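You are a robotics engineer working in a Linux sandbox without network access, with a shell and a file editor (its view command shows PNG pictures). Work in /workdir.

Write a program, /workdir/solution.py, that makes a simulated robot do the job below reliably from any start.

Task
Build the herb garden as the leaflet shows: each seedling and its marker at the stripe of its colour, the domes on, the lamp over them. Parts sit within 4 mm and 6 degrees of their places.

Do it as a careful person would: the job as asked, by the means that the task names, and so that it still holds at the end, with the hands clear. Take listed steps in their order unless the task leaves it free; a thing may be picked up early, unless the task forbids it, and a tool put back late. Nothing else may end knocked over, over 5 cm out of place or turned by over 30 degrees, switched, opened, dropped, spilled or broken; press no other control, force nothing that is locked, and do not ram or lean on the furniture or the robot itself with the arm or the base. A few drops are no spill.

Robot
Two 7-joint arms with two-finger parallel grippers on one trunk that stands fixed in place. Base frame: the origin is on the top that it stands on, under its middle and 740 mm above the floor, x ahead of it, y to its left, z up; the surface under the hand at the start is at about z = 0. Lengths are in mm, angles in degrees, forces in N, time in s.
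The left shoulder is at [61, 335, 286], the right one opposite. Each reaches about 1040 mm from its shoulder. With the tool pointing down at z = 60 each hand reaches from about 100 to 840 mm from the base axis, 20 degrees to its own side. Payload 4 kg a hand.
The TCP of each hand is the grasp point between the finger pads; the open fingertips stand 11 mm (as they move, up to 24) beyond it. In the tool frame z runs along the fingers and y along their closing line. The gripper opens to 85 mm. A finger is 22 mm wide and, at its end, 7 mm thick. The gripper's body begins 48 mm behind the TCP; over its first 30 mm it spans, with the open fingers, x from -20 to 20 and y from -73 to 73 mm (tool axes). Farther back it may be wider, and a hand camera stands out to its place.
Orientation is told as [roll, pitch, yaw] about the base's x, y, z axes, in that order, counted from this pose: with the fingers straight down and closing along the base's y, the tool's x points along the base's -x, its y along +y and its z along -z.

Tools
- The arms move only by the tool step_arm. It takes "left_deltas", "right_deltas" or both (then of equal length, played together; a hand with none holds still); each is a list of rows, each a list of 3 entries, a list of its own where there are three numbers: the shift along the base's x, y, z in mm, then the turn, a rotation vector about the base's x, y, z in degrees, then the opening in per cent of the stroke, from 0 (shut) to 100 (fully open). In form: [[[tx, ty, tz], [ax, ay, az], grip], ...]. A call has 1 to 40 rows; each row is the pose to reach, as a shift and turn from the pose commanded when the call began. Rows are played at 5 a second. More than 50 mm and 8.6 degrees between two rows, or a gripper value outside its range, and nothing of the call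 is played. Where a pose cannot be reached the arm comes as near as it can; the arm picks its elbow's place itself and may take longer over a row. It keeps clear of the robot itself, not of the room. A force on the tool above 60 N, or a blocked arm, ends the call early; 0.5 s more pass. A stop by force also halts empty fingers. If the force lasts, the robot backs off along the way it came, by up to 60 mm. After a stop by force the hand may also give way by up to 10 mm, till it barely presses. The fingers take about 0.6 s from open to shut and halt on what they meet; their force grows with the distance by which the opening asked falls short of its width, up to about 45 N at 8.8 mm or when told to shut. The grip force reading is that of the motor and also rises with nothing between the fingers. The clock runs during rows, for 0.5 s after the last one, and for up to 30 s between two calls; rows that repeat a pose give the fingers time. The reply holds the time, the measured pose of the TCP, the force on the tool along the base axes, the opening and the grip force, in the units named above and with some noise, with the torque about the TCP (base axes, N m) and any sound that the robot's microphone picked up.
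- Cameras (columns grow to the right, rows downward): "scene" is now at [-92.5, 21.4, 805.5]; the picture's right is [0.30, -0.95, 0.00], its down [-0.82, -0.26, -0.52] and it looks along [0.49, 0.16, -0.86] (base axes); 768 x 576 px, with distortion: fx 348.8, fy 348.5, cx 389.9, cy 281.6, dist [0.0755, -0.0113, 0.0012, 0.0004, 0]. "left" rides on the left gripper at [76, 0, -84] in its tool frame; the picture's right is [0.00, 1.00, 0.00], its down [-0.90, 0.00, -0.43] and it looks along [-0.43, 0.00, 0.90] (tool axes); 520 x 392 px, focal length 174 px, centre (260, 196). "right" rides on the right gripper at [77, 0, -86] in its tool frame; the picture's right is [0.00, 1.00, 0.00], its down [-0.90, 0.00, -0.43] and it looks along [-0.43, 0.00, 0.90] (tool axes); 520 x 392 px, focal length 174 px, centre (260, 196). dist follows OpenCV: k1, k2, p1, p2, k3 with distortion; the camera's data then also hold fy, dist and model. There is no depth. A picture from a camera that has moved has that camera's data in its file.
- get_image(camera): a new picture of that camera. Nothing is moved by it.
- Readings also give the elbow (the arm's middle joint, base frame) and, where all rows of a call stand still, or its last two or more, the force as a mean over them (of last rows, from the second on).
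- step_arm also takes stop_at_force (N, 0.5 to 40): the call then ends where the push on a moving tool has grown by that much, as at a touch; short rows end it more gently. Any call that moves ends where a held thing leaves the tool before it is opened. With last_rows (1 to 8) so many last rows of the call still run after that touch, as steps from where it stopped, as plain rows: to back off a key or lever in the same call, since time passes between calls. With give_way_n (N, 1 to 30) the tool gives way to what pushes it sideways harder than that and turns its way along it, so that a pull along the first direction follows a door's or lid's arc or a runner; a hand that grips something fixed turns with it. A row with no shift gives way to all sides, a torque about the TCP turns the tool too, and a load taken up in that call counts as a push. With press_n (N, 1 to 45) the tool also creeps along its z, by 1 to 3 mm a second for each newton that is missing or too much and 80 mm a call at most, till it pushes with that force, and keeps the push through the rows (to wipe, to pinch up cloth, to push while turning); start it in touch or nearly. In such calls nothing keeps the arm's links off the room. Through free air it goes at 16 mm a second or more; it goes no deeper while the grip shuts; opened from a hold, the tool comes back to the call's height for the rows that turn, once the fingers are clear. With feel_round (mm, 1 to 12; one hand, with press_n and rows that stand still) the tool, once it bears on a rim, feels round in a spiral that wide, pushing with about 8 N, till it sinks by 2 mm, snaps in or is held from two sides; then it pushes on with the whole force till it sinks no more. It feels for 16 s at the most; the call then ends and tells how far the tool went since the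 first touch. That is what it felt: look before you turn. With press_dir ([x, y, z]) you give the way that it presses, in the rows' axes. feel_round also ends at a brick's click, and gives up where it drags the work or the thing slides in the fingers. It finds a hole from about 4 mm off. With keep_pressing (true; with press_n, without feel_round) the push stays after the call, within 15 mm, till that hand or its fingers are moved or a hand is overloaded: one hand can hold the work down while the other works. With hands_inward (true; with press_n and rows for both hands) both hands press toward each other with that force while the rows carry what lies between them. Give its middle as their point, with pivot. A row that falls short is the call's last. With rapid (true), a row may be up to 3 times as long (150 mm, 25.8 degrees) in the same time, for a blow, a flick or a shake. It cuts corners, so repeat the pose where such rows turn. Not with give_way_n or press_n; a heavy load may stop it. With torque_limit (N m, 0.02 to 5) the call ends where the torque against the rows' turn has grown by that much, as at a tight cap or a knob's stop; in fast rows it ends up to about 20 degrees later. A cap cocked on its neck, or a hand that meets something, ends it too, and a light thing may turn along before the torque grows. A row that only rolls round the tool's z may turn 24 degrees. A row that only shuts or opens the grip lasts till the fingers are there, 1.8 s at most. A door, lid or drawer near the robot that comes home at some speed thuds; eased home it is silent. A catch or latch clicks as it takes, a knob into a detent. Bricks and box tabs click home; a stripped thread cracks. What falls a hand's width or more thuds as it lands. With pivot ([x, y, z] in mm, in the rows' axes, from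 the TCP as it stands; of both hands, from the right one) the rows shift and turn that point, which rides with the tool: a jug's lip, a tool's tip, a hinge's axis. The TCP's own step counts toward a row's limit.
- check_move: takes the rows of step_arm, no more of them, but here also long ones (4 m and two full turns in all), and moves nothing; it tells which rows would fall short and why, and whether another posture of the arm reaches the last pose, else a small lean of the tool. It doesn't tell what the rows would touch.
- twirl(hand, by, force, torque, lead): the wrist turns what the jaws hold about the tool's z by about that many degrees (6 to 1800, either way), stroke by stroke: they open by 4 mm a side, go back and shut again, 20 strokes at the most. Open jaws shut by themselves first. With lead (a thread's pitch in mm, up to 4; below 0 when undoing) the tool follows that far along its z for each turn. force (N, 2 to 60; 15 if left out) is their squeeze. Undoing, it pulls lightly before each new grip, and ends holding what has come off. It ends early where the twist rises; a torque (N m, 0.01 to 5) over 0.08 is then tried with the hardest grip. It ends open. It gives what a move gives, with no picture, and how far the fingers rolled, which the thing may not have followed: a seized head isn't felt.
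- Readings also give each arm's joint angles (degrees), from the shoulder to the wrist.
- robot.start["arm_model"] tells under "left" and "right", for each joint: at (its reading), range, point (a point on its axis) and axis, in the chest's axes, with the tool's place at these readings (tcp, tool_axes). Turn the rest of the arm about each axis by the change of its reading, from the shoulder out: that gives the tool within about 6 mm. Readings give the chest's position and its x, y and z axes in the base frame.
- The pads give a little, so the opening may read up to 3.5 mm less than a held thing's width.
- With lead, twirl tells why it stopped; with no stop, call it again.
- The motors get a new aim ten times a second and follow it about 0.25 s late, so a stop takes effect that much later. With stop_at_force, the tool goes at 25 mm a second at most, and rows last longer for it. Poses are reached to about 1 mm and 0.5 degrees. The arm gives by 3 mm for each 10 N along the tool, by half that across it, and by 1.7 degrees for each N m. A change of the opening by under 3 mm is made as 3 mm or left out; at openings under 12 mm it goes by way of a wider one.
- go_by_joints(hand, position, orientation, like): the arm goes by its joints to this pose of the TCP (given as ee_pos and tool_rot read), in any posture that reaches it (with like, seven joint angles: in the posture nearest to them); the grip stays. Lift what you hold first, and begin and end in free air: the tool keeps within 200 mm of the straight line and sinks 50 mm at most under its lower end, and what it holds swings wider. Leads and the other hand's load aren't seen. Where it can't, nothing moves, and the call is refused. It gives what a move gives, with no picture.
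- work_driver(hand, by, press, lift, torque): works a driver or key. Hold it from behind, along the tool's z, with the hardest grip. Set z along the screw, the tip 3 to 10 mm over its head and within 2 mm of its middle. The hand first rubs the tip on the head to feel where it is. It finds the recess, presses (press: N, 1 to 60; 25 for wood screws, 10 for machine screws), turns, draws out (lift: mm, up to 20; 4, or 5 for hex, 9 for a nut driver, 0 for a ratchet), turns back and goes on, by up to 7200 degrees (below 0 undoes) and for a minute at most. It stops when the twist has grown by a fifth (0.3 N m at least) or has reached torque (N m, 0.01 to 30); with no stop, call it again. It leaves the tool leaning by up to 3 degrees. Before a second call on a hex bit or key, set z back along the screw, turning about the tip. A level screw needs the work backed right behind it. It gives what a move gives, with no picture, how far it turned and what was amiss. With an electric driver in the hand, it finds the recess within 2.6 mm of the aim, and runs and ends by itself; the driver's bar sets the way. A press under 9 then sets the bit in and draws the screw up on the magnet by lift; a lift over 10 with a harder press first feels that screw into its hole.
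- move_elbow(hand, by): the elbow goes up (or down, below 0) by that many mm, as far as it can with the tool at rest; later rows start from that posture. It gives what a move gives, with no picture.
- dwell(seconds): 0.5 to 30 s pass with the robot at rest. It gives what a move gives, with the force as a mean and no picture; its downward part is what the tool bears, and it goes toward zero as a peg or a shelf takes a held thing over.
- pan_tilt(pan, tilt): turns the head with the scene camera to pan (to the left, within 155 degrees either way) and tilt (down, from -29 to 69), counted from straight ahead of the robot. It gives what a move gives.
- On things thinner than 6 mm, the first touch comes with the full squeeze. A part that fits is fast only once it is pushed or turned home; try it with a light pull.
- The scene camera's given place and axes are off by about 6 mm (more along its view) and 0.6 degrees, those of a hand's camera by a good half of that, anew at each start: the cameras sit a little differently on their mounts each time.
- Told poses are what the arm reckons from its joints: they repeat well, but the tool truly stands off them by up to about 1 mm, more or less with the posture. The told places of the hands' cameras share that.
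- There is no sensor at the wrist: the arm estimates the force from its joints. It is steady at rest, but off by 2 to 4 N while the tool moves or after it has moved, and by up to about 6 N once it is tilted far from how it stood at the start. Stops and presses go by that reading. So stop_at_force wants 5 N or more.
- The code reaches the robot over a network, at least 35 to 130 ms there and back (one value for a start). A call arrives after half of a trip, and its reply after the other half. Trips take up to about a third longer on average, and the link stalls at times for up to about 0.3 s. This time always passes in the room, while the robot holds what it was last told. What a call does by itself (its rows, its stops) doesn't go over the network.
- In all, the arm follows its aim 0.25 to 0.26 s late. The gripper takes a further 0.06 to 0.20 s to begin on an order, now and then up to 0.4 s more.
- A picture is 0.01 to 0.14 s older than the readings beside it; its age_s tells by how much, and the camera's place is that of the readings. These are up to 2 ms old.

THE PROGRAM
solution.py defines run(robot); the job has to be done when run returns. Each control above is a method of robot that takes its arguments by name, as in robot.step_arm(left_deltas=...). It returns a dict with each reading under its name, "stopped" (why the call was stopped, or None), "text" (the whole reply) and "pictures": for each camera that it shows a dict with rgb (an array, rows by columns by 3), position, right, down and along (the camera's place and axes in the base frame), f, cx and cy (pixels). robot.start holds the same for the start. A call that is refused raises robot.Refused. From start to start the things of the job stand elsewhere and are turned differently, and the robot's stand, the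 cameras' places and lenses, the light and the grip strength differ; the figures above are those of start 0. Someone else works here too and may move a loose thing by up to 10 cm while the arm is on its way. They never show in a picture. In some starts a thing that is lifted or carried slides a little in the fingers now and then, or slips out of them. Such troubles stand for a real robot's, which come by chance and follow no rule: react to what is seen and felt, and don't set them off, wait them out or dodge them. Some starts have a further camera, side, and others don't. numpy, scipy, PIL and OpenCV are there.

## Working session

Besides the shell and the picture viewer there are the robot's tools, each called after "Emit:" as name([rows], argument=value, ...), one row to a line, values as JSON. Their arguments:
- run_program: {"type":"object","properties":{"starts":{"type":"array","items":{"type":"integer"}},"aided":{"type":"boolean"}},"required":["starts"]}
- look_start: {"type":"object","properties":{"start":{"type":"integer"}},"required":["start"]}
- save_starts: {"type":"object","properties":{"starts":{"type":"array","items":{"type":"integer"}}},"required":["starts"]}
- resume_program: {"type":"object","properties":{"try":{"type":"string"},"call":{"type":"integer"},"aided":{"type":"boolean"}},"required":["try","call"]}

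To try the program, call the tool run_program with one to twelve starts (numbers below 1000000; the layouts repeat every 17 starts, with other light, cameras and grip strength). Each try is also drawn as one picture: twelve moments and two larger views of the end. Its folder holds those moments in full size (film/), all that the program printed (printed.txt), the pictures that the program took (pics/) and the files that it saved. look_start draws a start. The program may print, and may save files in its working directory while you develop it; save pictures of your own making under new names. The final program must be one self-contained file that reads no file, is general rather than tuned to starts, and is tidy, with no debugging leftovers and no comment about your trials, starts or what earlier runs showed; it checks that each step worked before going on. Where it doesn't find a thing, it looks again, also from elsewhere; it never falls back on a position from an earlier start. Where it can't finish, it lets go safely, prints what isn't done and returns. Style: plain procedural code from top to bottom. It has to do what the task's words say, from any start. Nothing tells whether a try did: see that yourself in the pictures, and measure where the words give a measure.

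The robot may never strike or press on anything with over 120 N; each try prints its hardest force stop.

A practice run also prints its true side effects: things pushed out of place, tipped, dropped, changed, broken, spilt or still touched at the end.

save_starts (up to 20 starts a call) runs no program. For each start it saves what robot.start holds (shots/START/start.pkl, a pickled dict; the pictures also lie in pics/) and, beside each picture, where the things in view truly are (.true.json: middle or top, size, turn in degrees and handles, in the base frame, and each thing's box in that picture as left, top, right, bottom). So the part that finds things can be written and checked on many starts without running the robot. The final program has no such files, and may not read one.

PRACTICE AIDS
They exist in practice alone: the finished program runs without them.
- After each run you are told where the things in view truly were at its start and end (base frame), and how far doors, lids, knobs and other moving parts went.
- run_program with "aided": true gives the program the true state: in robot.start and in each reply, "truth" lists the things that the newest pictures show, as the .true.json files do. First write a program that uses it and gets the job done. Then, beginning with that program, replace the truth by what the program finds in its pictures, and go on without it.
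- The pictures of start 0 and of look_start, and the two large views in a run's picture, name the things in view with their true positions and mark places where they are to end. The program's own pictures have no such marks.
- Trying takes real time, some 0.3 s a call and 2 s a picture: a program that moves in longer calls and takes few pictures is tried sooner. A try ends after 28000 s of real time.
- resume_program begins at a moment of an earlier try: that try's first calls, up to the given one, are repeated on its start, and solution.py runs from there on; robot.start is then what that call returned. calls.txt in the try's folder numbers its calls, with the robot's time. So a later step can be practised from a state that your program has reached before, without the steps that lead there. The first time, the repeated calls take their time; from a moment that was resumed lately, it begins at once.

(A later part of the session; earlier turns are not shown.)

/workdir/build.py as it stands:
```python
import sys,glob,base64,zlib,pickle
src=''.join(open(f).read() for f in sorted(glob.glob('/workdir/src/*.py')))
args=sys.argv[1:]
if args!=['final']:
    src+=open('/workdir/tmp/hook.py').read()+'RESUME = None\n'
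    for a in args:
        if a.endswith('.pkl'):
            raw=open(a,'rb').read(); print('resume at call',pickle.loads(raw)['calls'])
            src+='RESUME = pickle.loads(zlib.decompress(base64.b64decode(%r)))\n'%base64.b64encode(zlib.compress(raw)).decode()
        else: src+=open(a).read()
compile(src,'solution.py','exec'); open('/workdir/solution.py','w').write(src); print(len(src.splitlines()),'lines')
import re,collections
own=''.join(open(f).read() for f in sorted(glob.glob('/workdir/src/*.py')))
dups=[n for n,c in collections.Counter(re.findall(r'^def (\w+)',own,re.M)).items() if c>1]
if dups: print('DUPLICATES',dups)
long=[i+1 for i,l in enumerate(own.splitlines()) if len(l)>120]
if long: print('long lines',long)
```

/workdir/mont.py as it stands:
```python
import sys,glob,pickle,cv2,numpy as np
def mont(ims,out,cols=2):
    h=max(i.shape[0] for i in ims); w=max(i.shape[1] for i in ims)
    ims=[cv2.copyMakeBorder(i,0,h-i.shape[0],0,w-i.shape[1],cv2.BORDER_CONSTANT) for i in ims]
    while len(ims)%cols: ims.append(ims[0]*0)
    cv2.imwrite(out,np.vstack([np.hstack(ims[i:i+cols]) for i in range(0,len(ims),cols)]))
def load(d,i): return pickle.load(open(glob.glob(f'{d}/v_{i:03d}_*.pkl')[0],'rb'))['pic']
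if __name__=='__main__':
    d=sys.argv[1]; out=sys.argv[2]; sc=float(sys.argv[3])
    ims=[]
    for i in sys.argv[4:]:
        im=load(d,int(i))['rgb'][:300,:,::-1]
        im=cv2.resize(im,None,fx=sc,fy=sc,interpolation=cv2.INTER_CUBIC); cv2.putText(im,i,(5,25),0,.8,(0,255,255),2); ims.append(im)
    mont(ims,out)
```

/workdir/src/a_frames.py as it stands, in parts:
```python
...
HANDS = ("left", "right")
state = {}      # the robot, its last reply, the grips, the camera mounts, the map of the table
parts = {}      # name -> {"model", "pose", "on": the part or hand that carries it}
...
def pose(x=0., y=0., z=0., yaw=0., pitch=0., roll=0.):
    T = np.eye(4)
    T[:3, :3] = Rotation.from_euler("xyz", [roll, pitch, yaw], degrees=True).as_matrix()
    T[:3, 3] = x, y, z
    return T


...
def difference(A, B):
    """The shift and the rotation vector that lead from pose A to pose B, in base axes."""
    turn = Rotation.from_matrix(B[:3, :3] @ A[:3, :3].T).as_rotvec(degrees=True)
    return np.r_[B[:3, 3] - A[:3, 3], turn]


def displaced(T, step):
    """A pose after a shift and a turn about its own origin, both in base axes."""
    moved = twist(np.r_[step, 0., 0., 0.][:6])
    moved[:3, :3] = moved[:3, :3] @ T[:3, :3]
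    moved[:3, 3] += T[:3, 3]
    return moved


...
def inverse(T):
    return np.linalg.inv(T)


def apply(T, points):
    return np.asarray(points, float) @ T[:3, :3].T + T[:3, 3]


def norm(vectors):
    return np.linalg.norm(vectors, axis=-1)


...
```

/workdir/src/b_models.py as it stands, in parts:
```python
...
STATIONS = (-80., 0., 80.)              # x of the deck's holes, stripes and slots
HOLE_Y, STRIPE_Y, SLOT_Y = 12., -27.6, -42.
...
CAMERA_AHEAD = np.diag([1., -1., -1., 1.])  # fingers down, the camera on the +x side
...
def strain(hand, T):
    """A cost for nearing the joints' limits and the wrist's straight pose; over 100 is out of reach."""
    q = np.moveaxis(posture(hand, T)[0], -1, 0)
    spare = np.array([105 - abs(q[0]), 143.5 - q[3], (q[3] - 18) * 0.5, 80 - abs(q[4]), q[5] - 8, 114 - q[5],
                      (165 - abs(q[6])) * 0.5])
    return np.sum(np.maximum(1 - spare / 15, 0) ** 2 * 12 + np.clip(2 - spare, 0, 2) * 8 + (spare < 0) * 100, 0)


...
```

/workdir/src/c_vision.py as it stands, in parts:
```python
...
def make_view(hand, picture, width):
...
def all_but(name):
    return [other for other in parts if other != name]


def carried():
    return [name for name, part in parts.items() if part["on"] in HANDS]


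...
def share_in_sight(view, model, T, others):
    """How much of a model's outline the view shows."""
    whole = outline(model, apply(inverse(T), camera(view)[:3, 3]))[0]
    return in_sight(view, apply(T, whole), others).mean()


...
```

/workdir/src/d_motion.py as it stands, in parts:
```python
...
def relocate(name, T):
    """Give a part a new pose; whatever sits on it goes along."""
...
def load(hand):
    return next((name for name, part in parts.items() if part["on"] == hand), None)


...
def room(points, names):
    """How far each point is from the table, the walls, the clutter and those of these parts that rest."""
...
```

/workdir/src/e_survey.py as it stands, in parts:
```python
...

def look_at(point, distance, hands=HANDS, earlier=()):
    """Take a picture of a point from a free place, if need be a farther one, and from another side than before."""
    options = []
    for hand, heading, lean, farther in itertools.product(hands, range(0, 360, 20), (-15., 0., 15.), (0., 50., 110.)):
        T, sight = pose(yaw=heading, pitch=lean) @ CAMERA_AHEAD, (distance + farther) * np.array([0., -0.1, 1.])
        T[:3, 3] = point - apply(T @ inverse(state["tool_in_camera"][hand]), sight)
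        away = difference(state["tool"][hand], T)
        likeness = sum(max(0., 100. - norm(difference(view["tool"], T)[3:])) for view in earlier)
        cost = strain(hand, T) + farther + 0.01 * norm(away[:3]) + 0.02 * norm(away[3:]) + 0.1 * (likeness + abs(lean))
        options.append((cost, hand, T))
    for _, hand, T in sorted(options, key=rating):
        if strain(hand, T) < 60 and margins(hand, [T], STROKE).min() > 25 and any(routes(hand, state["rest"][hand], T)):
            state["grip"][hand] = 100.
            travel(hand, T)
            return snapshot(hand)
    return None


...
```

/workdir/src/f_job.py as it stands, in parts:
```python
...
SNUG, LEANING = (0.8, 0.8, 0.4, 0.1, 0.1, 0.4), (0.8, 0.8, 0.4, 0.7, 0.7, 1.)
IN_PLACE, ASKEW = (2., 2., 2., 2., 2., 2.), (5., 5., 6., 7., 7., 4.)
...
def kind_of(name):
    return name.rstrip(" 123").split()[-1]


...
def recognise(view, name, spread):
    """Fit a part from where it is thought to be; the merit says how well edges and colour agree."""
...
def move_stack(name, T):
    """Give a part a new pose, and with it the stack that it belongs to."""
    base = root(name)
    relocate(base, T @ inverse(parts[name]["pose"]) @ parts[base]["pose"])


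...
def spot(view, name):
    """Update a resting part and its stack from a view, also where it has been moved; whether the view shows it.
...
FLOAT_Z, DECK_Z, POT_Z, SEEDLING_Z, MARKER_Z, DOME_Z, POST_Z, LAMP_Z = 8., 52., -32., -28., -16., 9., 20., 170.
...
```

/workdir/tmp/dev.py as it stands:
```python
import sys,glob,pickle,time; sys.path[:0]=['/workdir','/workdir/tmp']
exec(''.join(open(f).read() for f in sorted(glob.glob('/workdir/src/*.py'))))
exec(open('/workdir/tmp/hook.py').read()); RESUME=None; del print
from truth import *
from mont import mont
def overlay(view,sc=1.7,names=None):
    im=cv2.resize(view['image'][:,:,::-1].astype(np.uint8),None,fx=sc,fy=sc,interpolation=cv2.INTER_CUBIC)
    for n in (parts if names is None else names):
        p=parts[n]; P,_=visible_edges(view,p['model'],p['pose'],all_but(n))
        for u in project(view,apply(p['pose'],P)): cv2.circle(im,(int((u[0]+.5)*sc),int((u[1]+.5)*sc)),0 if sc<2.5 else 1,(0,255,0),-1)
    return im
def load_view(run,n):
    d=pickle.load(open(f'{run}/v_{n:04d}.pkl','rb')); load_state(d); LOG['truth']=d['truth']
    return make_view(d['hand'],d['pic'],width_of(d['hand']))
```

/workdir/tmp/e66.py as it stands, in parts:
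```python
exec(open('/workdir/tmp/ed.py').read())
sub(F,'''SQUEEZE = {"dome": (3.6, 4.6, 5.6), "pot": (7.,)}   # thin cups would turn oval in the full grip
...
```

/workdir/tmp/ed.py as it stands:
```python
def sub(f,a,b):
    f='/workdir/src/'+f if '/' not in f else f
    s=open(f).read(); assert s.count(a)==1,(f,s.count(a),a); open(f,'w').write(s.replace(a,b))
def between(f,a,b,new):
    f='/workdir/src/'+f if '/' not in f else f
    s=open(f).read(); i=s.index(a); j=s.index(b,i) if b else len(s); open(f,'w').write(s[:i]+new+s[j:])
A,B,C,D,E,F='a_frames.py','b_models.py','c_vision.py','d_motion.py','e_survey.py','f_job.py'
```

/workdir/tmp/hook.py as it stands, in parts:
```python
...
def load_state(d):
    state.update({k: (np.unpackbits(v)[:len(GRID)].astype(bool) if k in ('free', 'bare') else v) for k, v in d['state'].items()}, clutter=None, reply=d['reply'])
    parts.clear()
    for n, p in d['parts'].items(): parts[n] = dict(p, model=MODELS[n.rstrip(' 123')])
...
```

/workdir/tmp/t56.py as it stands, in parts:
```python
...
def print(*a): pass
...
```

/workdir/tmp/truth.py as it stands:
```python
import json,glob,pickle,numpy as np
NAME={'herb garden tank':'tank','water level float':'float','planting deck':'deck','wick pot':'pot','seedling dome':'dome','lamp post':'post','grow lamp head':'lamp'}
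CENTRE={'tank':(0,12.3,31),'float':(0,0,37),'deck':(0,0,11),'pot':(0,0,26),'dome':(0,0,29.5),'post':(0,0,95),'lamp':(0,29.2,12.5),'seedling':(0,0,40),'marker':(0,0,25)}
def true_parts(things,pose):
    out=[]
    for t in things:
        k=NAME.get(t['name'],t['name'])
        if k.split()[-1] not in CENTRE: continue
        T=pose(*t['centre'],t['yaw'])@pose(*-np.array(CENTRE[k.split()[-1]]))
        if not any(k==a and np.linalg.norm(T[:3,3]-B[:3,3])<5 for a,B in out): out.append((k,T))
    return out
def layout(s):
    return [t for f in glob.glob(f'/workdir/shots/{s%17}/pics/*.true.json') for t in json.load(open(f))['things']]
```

View /workdir/tmp/a.png

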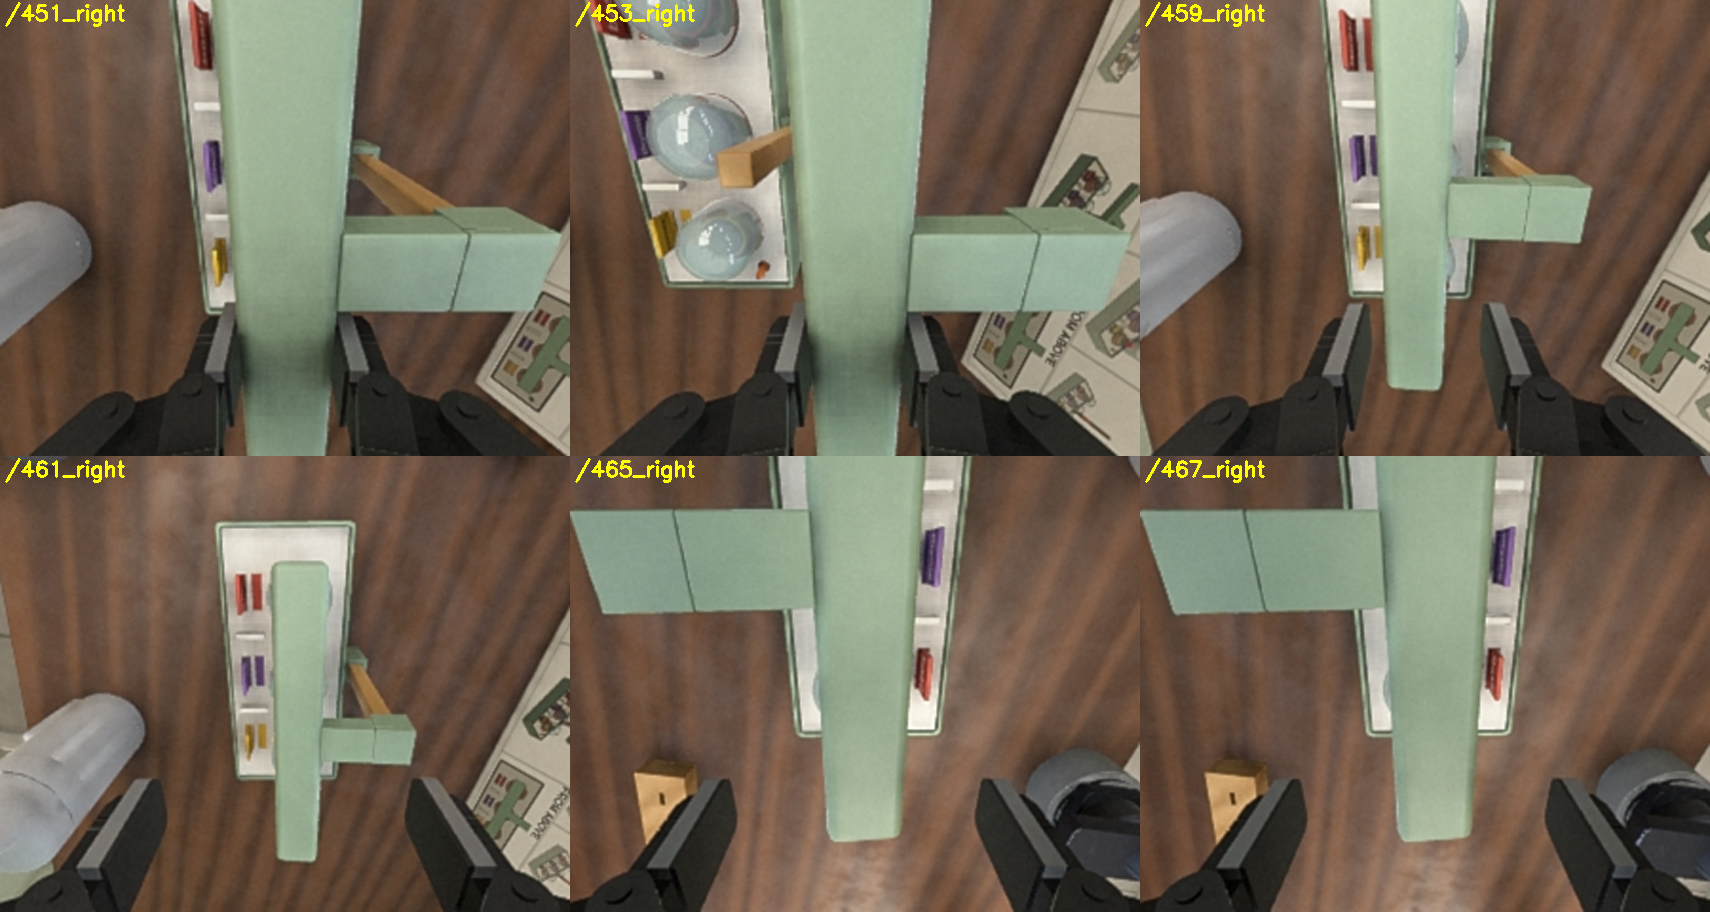

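```bash
cd /workdir; python3 - <<'E'
import cv2,glob,sys
sys.path.insert(0,'/workdir')
from mont import mont
fs=sorted(glob.glob('/workdir/runs/033_start245/pics/*.png'))
print(len(fs))
fs=fs[-46:-16]
ims=[]
for f in fs:
    im=cv2.imread(f)[60:300,120:400].copy(); cv2.putText(im,f.split('/')[-1][:-4],(5,20),0,.7,(0,255,255),2); ims.append(im)
mont(ims,'/workdir/tmp/a.png',6)
E
```

```text
118
```

View /workdir/tmp/a.png

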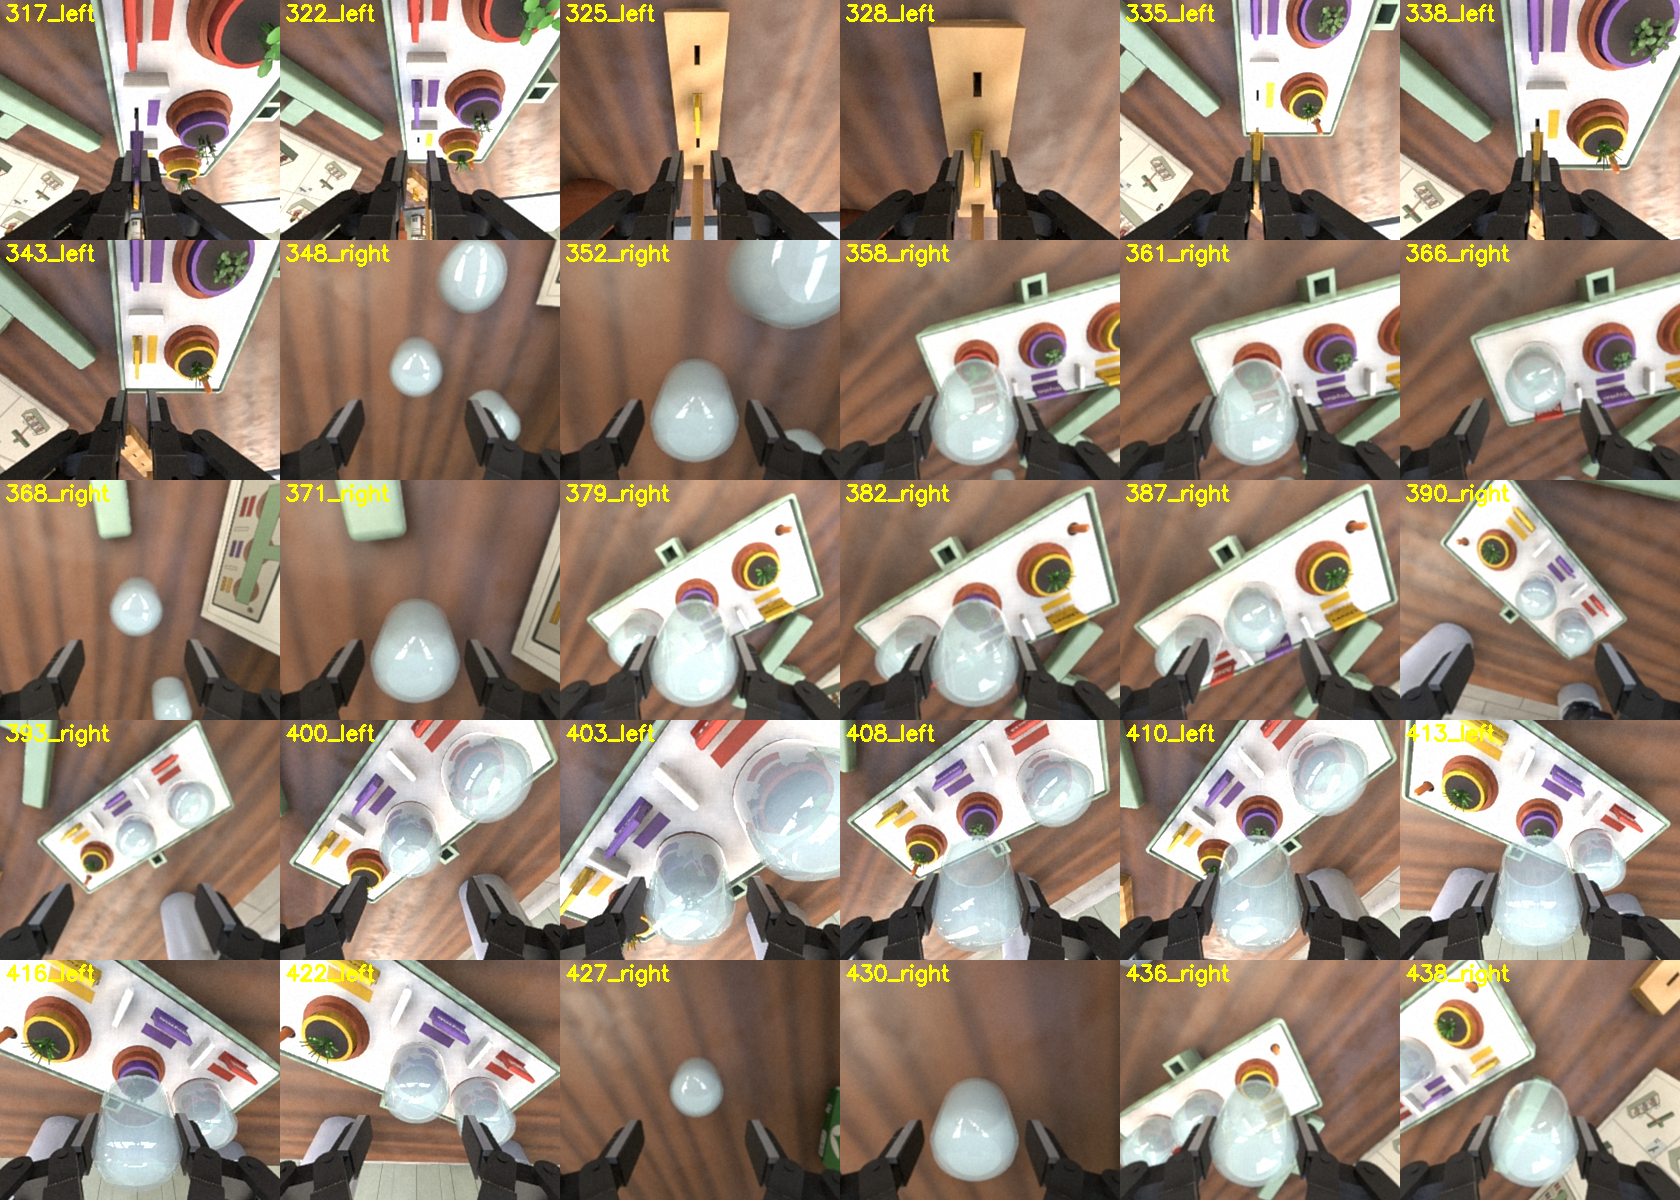

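```bash
cd /workdir; python3 - <<'E'
import cv2,glob,sys
sys.path.insert(0,'/workdir')
from mont import mont
ims=[]
for n,(x,y) in (('387_right',(258,190)),('390_right',(258,175)),('393_right',(258,175)),('400_left',(250,180))):
    im=cv2.imread(f'/workdir/runs/033_start245/pics/{n}.png')[y-55:y+55,x-70:x+70]; im=cv2.resize(im,None,fx=5.5,fy=5.5,interpolation=cv2.INTER_CUBIC); cv2.putText(im,n,(5,20),0,.7,(0,255,255),2); ims.append(im)
mont(ims,'/workdir/tmp/a.png',2)
E
```

```text
(no output)
```

View /workdir/tmp/a.png

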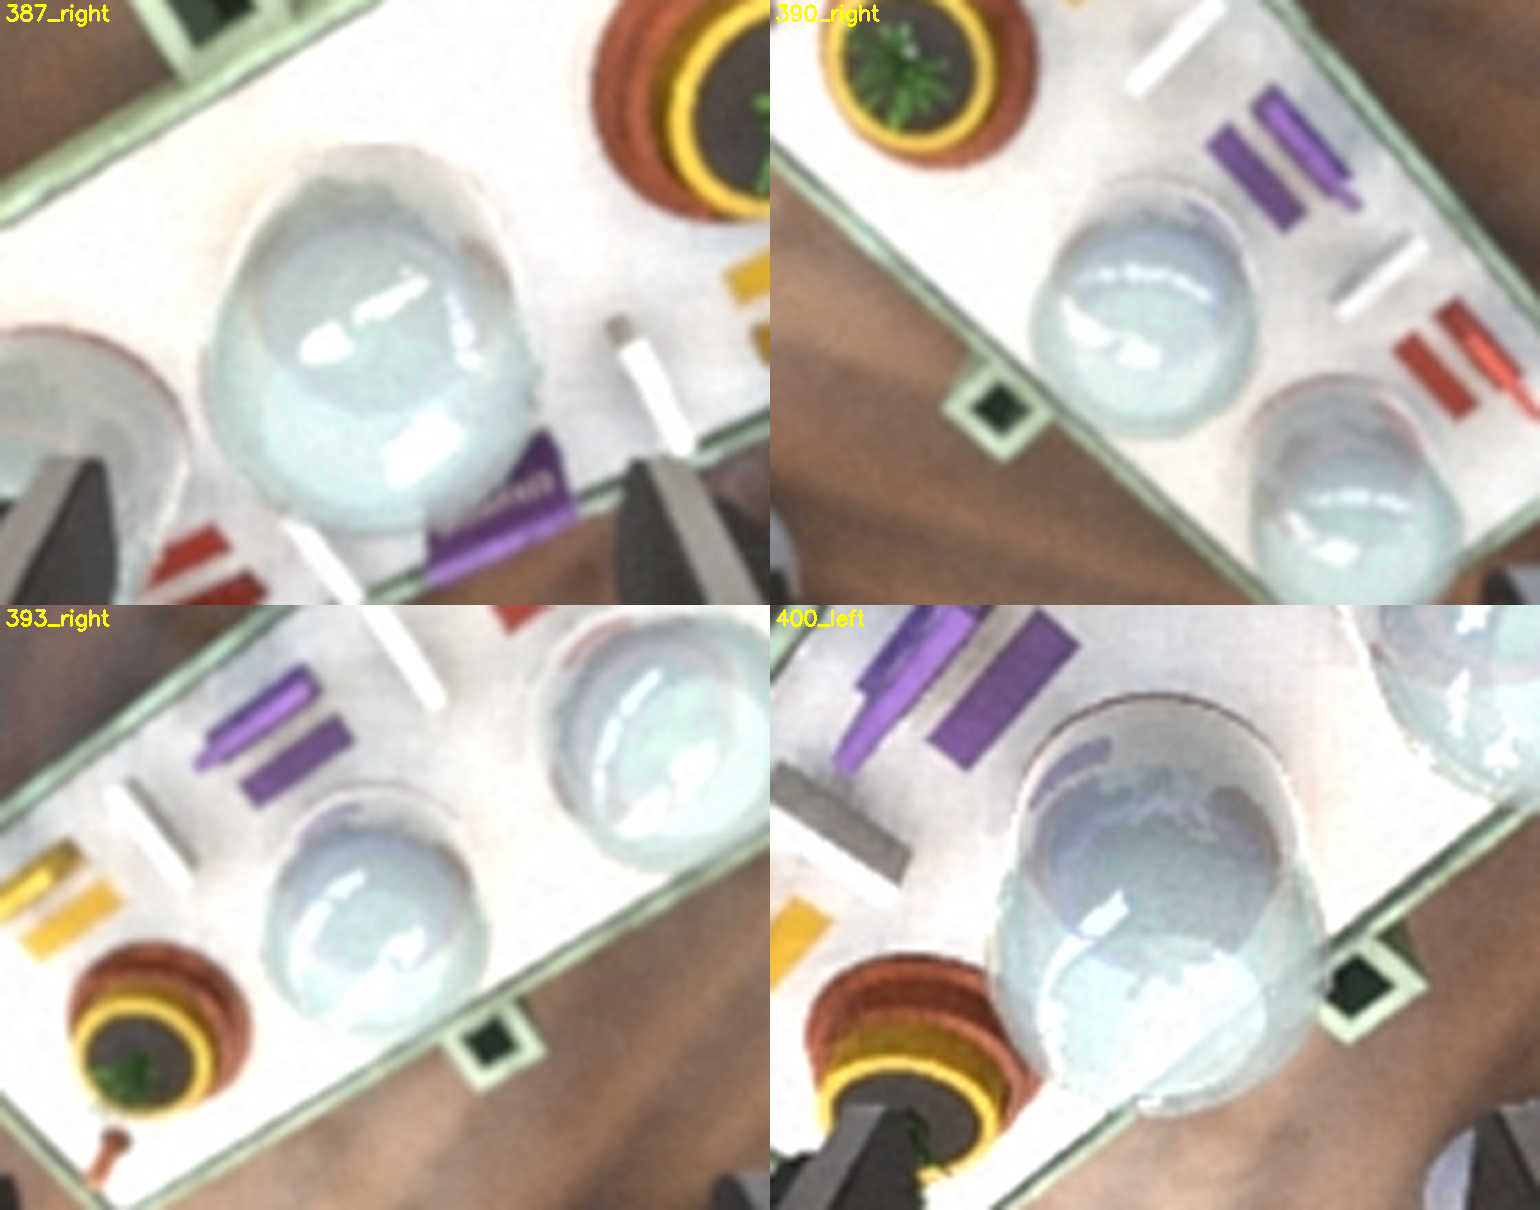

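```bash
cd /workdir; cat runs/033_start245/pics/387_right.json | head -c 600; echo; cat > tmp/t62.py <<'E'
exec(open('/workdir/tmp/dev.py').read())
import builtins,json
def print(*a): pass
from PIL import Image
d=pickle.load(open(sorted(glob.glob('runs/032_start227/v_*.pkl'))[-30],'rb')); load_state(d)
for n in list(parts):
    if n.startswith(('lamp','post','rack')) or n=='dome 3': del parts[n]
T0=parts['tank']['pose']; relocate('tank',pose(251,201,0,64+180*0))
state['mount']={h:np.eye(4) for h in HANDS}
for nm in ('387_right','390_right','393_right','400_left','422_left','366_right'):
    j=json.load(open(f'runs/033_start245/pics/{nm}.json')); j['rgb']=np.array(Image.open(f'runs/033_start245/pics/{nm}.png').convert('RGB'))
    v=make_view(nm.split('_')[1],j,70.)
    best=None
    for yaw in (64,244):
        relocate('tank',pose(251,201,0,yaw))
        for sp in ((6,6,6,.5,.5,1),(2,2,2,.3,.3,.5)):
            f=recognise(v,'deck',sp); move_stack('deck',f['pose'])
        if best is None or f['merit']>best['merit']: best=f
    move_stack('deck',best['pose']); name='dome 1' if nm=='366_right' else 'dome 2'
    relocate(name,parts['deck']['pose']@pose(STATIONS[int(name[-1])-1],HOLE_Y,DOME_Z)); out=[]
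    for sp in (SNUG,(1.2,1.2,.8,.7,.7,1),IN_PLACE,ASKEW):
        f=recognise(v,name,sp); out.append(f"m{f['merit']:.2f} s{f['support']:.2f} n{f['count']:.0f} {difference(parts[name]['pose'],f['pose']).round(1)[:5]}")
    builtins.print(nm,round(best['merit'],2),out)
E
python3 tmp/t62.py; sed -n '/^def fit/,/^def all_but/p' src/c_vision.py | tail -26
```

```text
{"position": [209.4, 262.7, 240.2], "right": [0.8279, 0.5609, -0.0003], "down": [0.5058, -0.7462, 0.4328], "along": [0.2425, -0.3585, -0.9015], "f": 174.0, "cx": 260.0, "cy": 196.0, "age_s": 0.033}
387_right 0.66 ['m0.44 s0.44 n71 [ 2.5 -2.2  0.3  0.   0. ]', 'm0.51 s0.51 n69 [ 2.6 -3.2  0.1  0.2  0.4]', 'm0.55 s0.55 n70 [ 2.6 -3.9 -0.4  0.5  1.2]', 'm0.49 s0.49 n63 [ 2.9 -4.1 -2.   2.8  1.6]']
390_right 0.94 ['m0.65 s0.65 n56 [ 1.2  0.2 -0.1  0.   0. ]', 'm0.57 s0.57 n51 [-3.4 -0.2  0.1 -0.1 -0.4]', 'm0.52 s0.52 n40 [-3.  -0.2 -0.7 -0.2 -1.5]', 'm0.93 s0.93 n37 [-4.9 -2.  -8.2 -2.2  2.4]']
393_right 0.95 ['m0.47 s0.47 n57 [-0.1  0.5 -0.1  0.  -0. ]', 'm0.46 s0.46 n55 [ 0.   0.7 -0.3  0.2 -0.2]', 'm0.47 s0.47 n41 [-1.4  3.3 -1.1 -1.4 -0.6]', 'm0.67 s0.67 n37 [ -1.2   4.8 -10.3   1.3  -0.7]']
400_left 0.53 ['m0.39 s0.39 n76 [ 1.3  0.5 -0.1 -0.   0. ]', 'm0.36 s0.36 n76 [ 1.3 -0.8 -0.2 -0.   0.5]', 'm0.46 s0.46 n54 [ 5.7  0.5 -2.8  0.   3.4]', 'm0.76 s0.76 n57 [ 9.4 -0.1 -2.8  2.4 -0.2]']
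422_left 0.48 ['m0.30 s0.30 n77 [ 1.3 -1.5 -0.4  0.   0. ]', 'm0.37 s0.37 n77 [-1.  -3.   0.7  0.4 -0.1]', 'm0.74 s0.74 n57 [ 3.3 -5.7 -4.3 -0.8  1.6]', 'm0.75 s0.75 n57 [ 2.9 -6.1 -4.5 -1.4  2.2]']
366_right 0.56 ['m0.30 s0.30 n68 [-0.  -0.9  0.2  0.  -0. ]', 'm0.31 s0.31 n68 [ 0.2 -1.1  0.4  0.2 -0.1]', 'm0.45 s0.45 n66 [-1.2 -0.3  3.6 -2.4 -0.9]', 'm0.82 s0.82 n46 [  5.8  -3.4 -11.4  -2.9   1.7]']
        change = np.zeros(6)
        for _ in range(4):
            misses = offsets - J @ change
            weights = edges["weights"] * found / (1 + (misses / (0.35 * reach)) ** 2) / 0.6 ** 2
            H = (J.T * weights) @ J + np.diag(spread ** -2.)
            change = np.linalg.solve(H, (J.T * weights) @ offsets - step / spread ** 2)
        step = step + change
    support = np.average(found * (abs(misses) < 0.7), weights=edges["weights"])
    return dict(pose=F @ twist(step) @ inverse(F) @ start, support=support, count=edges["weights"].sum(),
                points=edges["points"], normals=edges["normals"], slopes=edges["slopes"], weights=weights,
                pixels=edges["pixels"] + edges["normals"] * offsets[:, None])


def colour_share(view, model, T, others=()):
    """The share of the model's main colour where the view should show it."""
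    canvas, colour, C = paint(view, model, T, np.zeros(view["clear"].shape, np.uint8)), model[0]["colour"], camera(view)
    pixels = np.argwhere(np.isin(canvas, [i + 1 for i, piece in enumerate(model) if piece["colour"] == colour]))
    pixels = pixels[::1 + len(pixels) // 500, ::-1]
    rays = rays_of(view, pixels)
    reach = depths(C[:3, 3] + rays, C[:3, 3], model, T)
    points = C[:3, 3] + rays * np.minimum(reach, 2000.)[:, None]
    shown = np.isfinite(reach) & in_sight(view, points, others)
    return lookup(view["masks"][colour], pixels[shown]).mean() if shown.any() else 0.


def all_but(name):
```

```bash
cd /workdir; cat > tmp/t63.py <<'E'
exec(open('/workdir/tmp/dev.py').read())
import builtins
def print(*a): pass
R=[]
for run in sys.argv[1:]:
    ns=sorted(int(f[-8:-4]) for f in glob.glob(run+'/v_*.pkl'))
    c0=pickle.load(open(run+'/s_dome_1.pkl','rb'))['calls']; c1=pickle.load(open(run+'/s_post.pkl','rb'))['calls']+1
    for n in [n for n in ns if c0<n<=c1]+ns[-1:]:
        v=load_view(run,n)
        if carried(): continue
        spot(v,'deck')
        for name in ('dome 1','dome 2','dome 3'):
            p=parts[name]
            if p['on']!='deck' or share_in_sight(v,p['model'],p['pose'],all_but(name))<0.8: continue
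            T=p['pose'].copy(); row=[]
            hyp=[np.eye(4),pose(z=-11)]+[pose(yaw=a)@pose(28)@pose(pitch=-12)@pose(-28)@pose(yaw=-a) for a in (0,90,180,270)]
            for H in hyp:
                p['pose']=T@H; r=[]
                for sp in (SNUG,IN_PLACE):
                    f=recognise(v,name,sp); off=difference(p['pose'],f['pose'])
                    r.append(f['merit']*(norm(off[:2])<3.5 and abs(off[2])<4 and norm(off[3:])<5))
                row.append(r)
            p['pose']=T; R.append(row)
R=np.array(R); np.set_printoptions(precision=2,suppress=True,linewidth=150)
builtins.print(len(R)); 
for k,sp in enumerate(('SNUG','IN_PLACE')):
    builtins.print(sp,'true pct 0/5/20/50',np.percentile(R[:,0,k],[0,5,20,50]),'accept',[(t,(R[:,:,k]>t).mean(0)) for t in (.55,.6)])
builtins.print('either',(R.max(2)>.55).mean(0))
E
time python3 tmp/t63.py runs/032_start2*
```

```text
59
SNUG true pct 0/5/20/50 [0.53 0.62 0.69 0.8 ] accept [(0.55, array([0.98, 0.73, 0.24, 0.27, 0.34, 0.41])), (0.6, array([0.97, 0.68, 0.14, 0.15, 0.29, 0.32]))]
IN_PLACE true pct 0/5/20/50 [0.51 0.66 0.79 0.87] accept [(0.55, array([0.98, 0.12, 0.31, 0.27, 0.37, 0.51])), (0.6, array([0.97, 0.1 , 0.25, 0.24, 0.34, 0.44]))]
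either [1.   0.75 0.44 0.37 0.49 0.66]
real	0m23.468s
user	0m28.452s
sys	0m0.185s
```

```bash
cd /workdir; cat > tmp/e67.py <<'E'
exec(open('/workdir/tmp/ed.py').read())
s=open(E).read()
i=s.index('def look_at'); j=s.index('    for _, hand, T in sorted(options')
s=s[:i]+'''def look_at(point, distance, hands=HANDS, earlier=()):
    """Take a picture of a point from a free place with a clear sight of it, and from another side than before."""
    options = []
    for hand, heading, lean in itertools.product(hands, range(0, 360, 20), (-15., 0., 15.)):
        turned = pose(yaw=heading, pitch=lean) @ CAMERA_AHEAD
        eye = turned @ inverse(state["tool_in_camera"][hand])
        sight = eye[:3, :3] @ [0., -0.1, 1.]
        barred = max(0., 25. - room(point - np.outer([100., 125., 150.], sight), parts).min())
        likeness = sum(max(0., 1 - norm(difference(view["tool"], turned)[3:]) / 100) ** 2 for view in earlier)
        for farther in (0., 50., 110.):
            T = displaced(turned, point - eye[:3, 3] - (distance + farther) * sight)
            away = difference(state["tool"][hand], T)
            cost = strain(hand, T) + farther + 0.01 * norm(away[:3]) + 0.02 * norm(away[3:]) + 0.1 * abs(lean)
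            options.append((cost + 4 * barred + 25 * likeness, hand, T))
'''+s[j:]
open(E,'w').write(s)
E
python3 tmp/e67.py; python3 build.py; cat > tmp/t64.py <<'E'
exec(open('/workdir/tmp/dev.py').read())
import builtins
def print(*a): pass
def travel(h,T): state['tool'][h]=T
def snapshot(h):
    pic=dict(PIC); C=state['tool'][h]@inverse(state['tool_in_camera'][h])
    pic.update(right=C[:3,0],down=C[:3,1],along=C[:3,2],position=C[:3,3]); return make_view(h,pic,85.)
for run in sys.argv[1:]:
    d=pickle.load(open(sorted(glob.glob(run+'/v_*.pkl'))[-1],'rb')); load_state(d); PIC=d['pic']; t=time.time()
    v=look_at(apply(parts['deck']['pose'],[0,0,40.]),330.); t=time.time()-t
    sh=lambda v,n: round(float(share_in_sight(v,parts[n]['model'],parts[n]['pose'],all_but(n))),2)
    out=[[sh(v,n) for n in parts if kind_of(n) in('dome','marker','lamp')]]
    for n in ('dome 1','dome 2','dome 3'):
        vs=[v]
        for k in range(2):
            w=look_at(apply(parts[n]['pose'],parts[n]['model'][0]['middle']),240.,earlier=vs); vs.append(w)
        out.append([sh(w,n) for w in vs[1:]]+[round(norm(difference(vs[1]['tool'],vs[2]['tool'])[3:]))])
    builtins.print(run[-3:],f'{t:.1f}s',out)
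E
python3 tmp/t64.py runs/032_start2*
```

```text
2297 lines
218 0.1s [[1.0, 0.62, 0.38, 0.15, 0.75, 0.75, 0.75], [0.89, 0.85, 160], [0.82, 0.42, 100], [0.76, 0.75, 120]]
219 0.1s [[1.0, 0.24, 0.32, 0.11, 0.75, 0.75, 0.75], [0.83, 0.48, 100], [0.46, 0.42, 100], [0.89, 0.73, 100]]
220 0.1s [[0.99, 0.35, 0.34, 0.34, 0.75, 0.75, 0.75], [0.0, 0.0, 0], [0.17, 0.41, 80], [0.66, 0.66, 0]]
222 0.1s [[0.95, 0.99, 0.93, 0.92, 0.75, 0.75, 0.75], [0.76, 0.76, 100], [0.41, 0.42, 100], [0.08, 0.08, 0]]
225 0.1s [[0.96, 0.79, 0.83, 0.8, 0.77, 0.75, 0.75], [0.42, 0.92, 100], [0.46, 0.42, 100], [0.77, 0.9, 100]]
227 0.2s [[1.0, 0.31, 0.28, 0.13, 0.75, 0.75, 0.75], [0.76, 0.38, 80], [0.34, 0.38, 80], [0.82, 0.75, 100]]
229 0.1s [[0.96, 0.86, 0.87, 0.83, 0.77, 0.75, 0.75], [0.41, 0.87, 100], [0.46, 0.42, 100], [0.76, 0.89, 100]]
230 0.1s [[1.0, 0.18, 0.3, 0.27, 0.75, 0.75, 0.75], [1.0, 0.35, 100], [0.41, 0.9, 100], [0.77, 0.96, 100]]
231 0.1s [[1.0, 0.79, 0.45, 0.8, 0.0, 0.0, 0.0], [0.2, 0.79, 140], [0.42, 0.76, 100], [0.76, 0.42, 100]]
238 0.1s [[1.0, 0.15, 0.34, 0.32, 0.75, 0.75, 0.75], [0.9, 0.76, 100], [0.23, 0.44, 80], [0.89, 0.24, 80]]
241 0.2s [[0.99, 0.38, 0.41, 0.6, 0.75, 0.75, 0.75], [0.76, 0.76, 80], [0.38, 0.61, 100], [0.9, 0.38, 100]]
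249 0.1s [[0.99, 0.37, 0.37, 0.58, 0.75, 0.75, 0.75], [0.86, 0.75, 100], [0.41, 0.48, 100], [0.94, 0.37, 80]]Traceback (most recent call last):
  File "/workdir/tmp/e67.py", line 2, in <module>
    s=open(E).read()
      ~~~~^^^
FileNotFoundError: [Errno 2] No such file or directory: 'e_survey.py'
```

```bash
cd /workdir; sed -i "s#open(E)#open('/workdir/src/'+E)#; s#open(E,'w')#open('/workdir/src/'+E,'w')#" tmp/e67.py; python3 tmp/e67.py && python3 build.py && python3 tmp/t64.py runs/032_start2*
```

```text
2301 lines
218 0.2s [[0.93, 0.82, 0.8, 0.77, 0.75, 0.75, 0.75], [1.0, 1.0, 60], [1.0, 1.0, 80], [1.0, 1.0, 60]]
219 0.2s [[0.95, 0.82, 0.83, 0.79, 0.77, 0.75, 0.75], [1.0, 1.0, 100], [1.0, 1.0, 100], [1.0, 1.0, 120]]
220 0.2s [[0.94, 0.79, 0.8, 0.8, 0.75, 0.75, 0.75], [1.0, 1.0, 0], [1.0, 1.0, 120], [1.0, 1.0, 0]]
222 0.2s [[0.95, 0.99, 0.93, 0.92, 0.75, 0.75, 0.75], [1.0, 1.0, 100], [1.0, 1.0, 100], [1.0, 1.0, 100]]
225 0.2s [[0.96, 0.79, 0.83, 0.8, 0.77, 0.75, 0.75], [1.0, 1.0, 100], [1.0, 1.0, 80], [1.0, 1.0, 100]]
227 0.2s [[0.92, 0.83, 0.8, 0.77, 0.75, 0.75, 0.75], [1.0, 1.0, 60], [1.0, 1.0, 80], [1.0, 1.0, 60]]
229 0.2s [[0.96, 0.86, 0.87, 0.83, 0.77, 0.75, 0.75], [1.0, 1.0, 100], [1.0, 1.0, 80], [1.0, 1.0, 60]]
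230 0.2s [[0.99, 0.89, 0.8, 0.76, 0.75, 0.75, 0.75], [1.0, 1.0, 160], [1.0, 1.0, 140], [1.0, 1.0, 100]]
231 0.2s [[0.93, 0.79, 0.79, 0.8, 0.75, 0.75, 0.75], [1.0, 1.0, 100], [1.0, 1.0, 100], [1.0, 1.0, 100]]
238 0.2s [[0.95, 0.82, 0.86, 0.85, 0.75, 0.75, 0.75], [1.0, 1.0, 100], [1.0, 1.0, 100], [1.0, 1.0, 100]]
241 0.2s [[0.93, 0.79, 0.8, 0.85, 0.75, 0.75, 0.75], [1.0, 1.0, 120], [1.0, 1.0, 180], [1.0, 1.0, 60]]
249 0.2s [[0.96, 0.85, 0.86, 0.82, 0.75, 0.75, 0.75], [1.0, 1.0, 100], [1.0, 1.0, 80], [1.0, 1.0, 60]]
```

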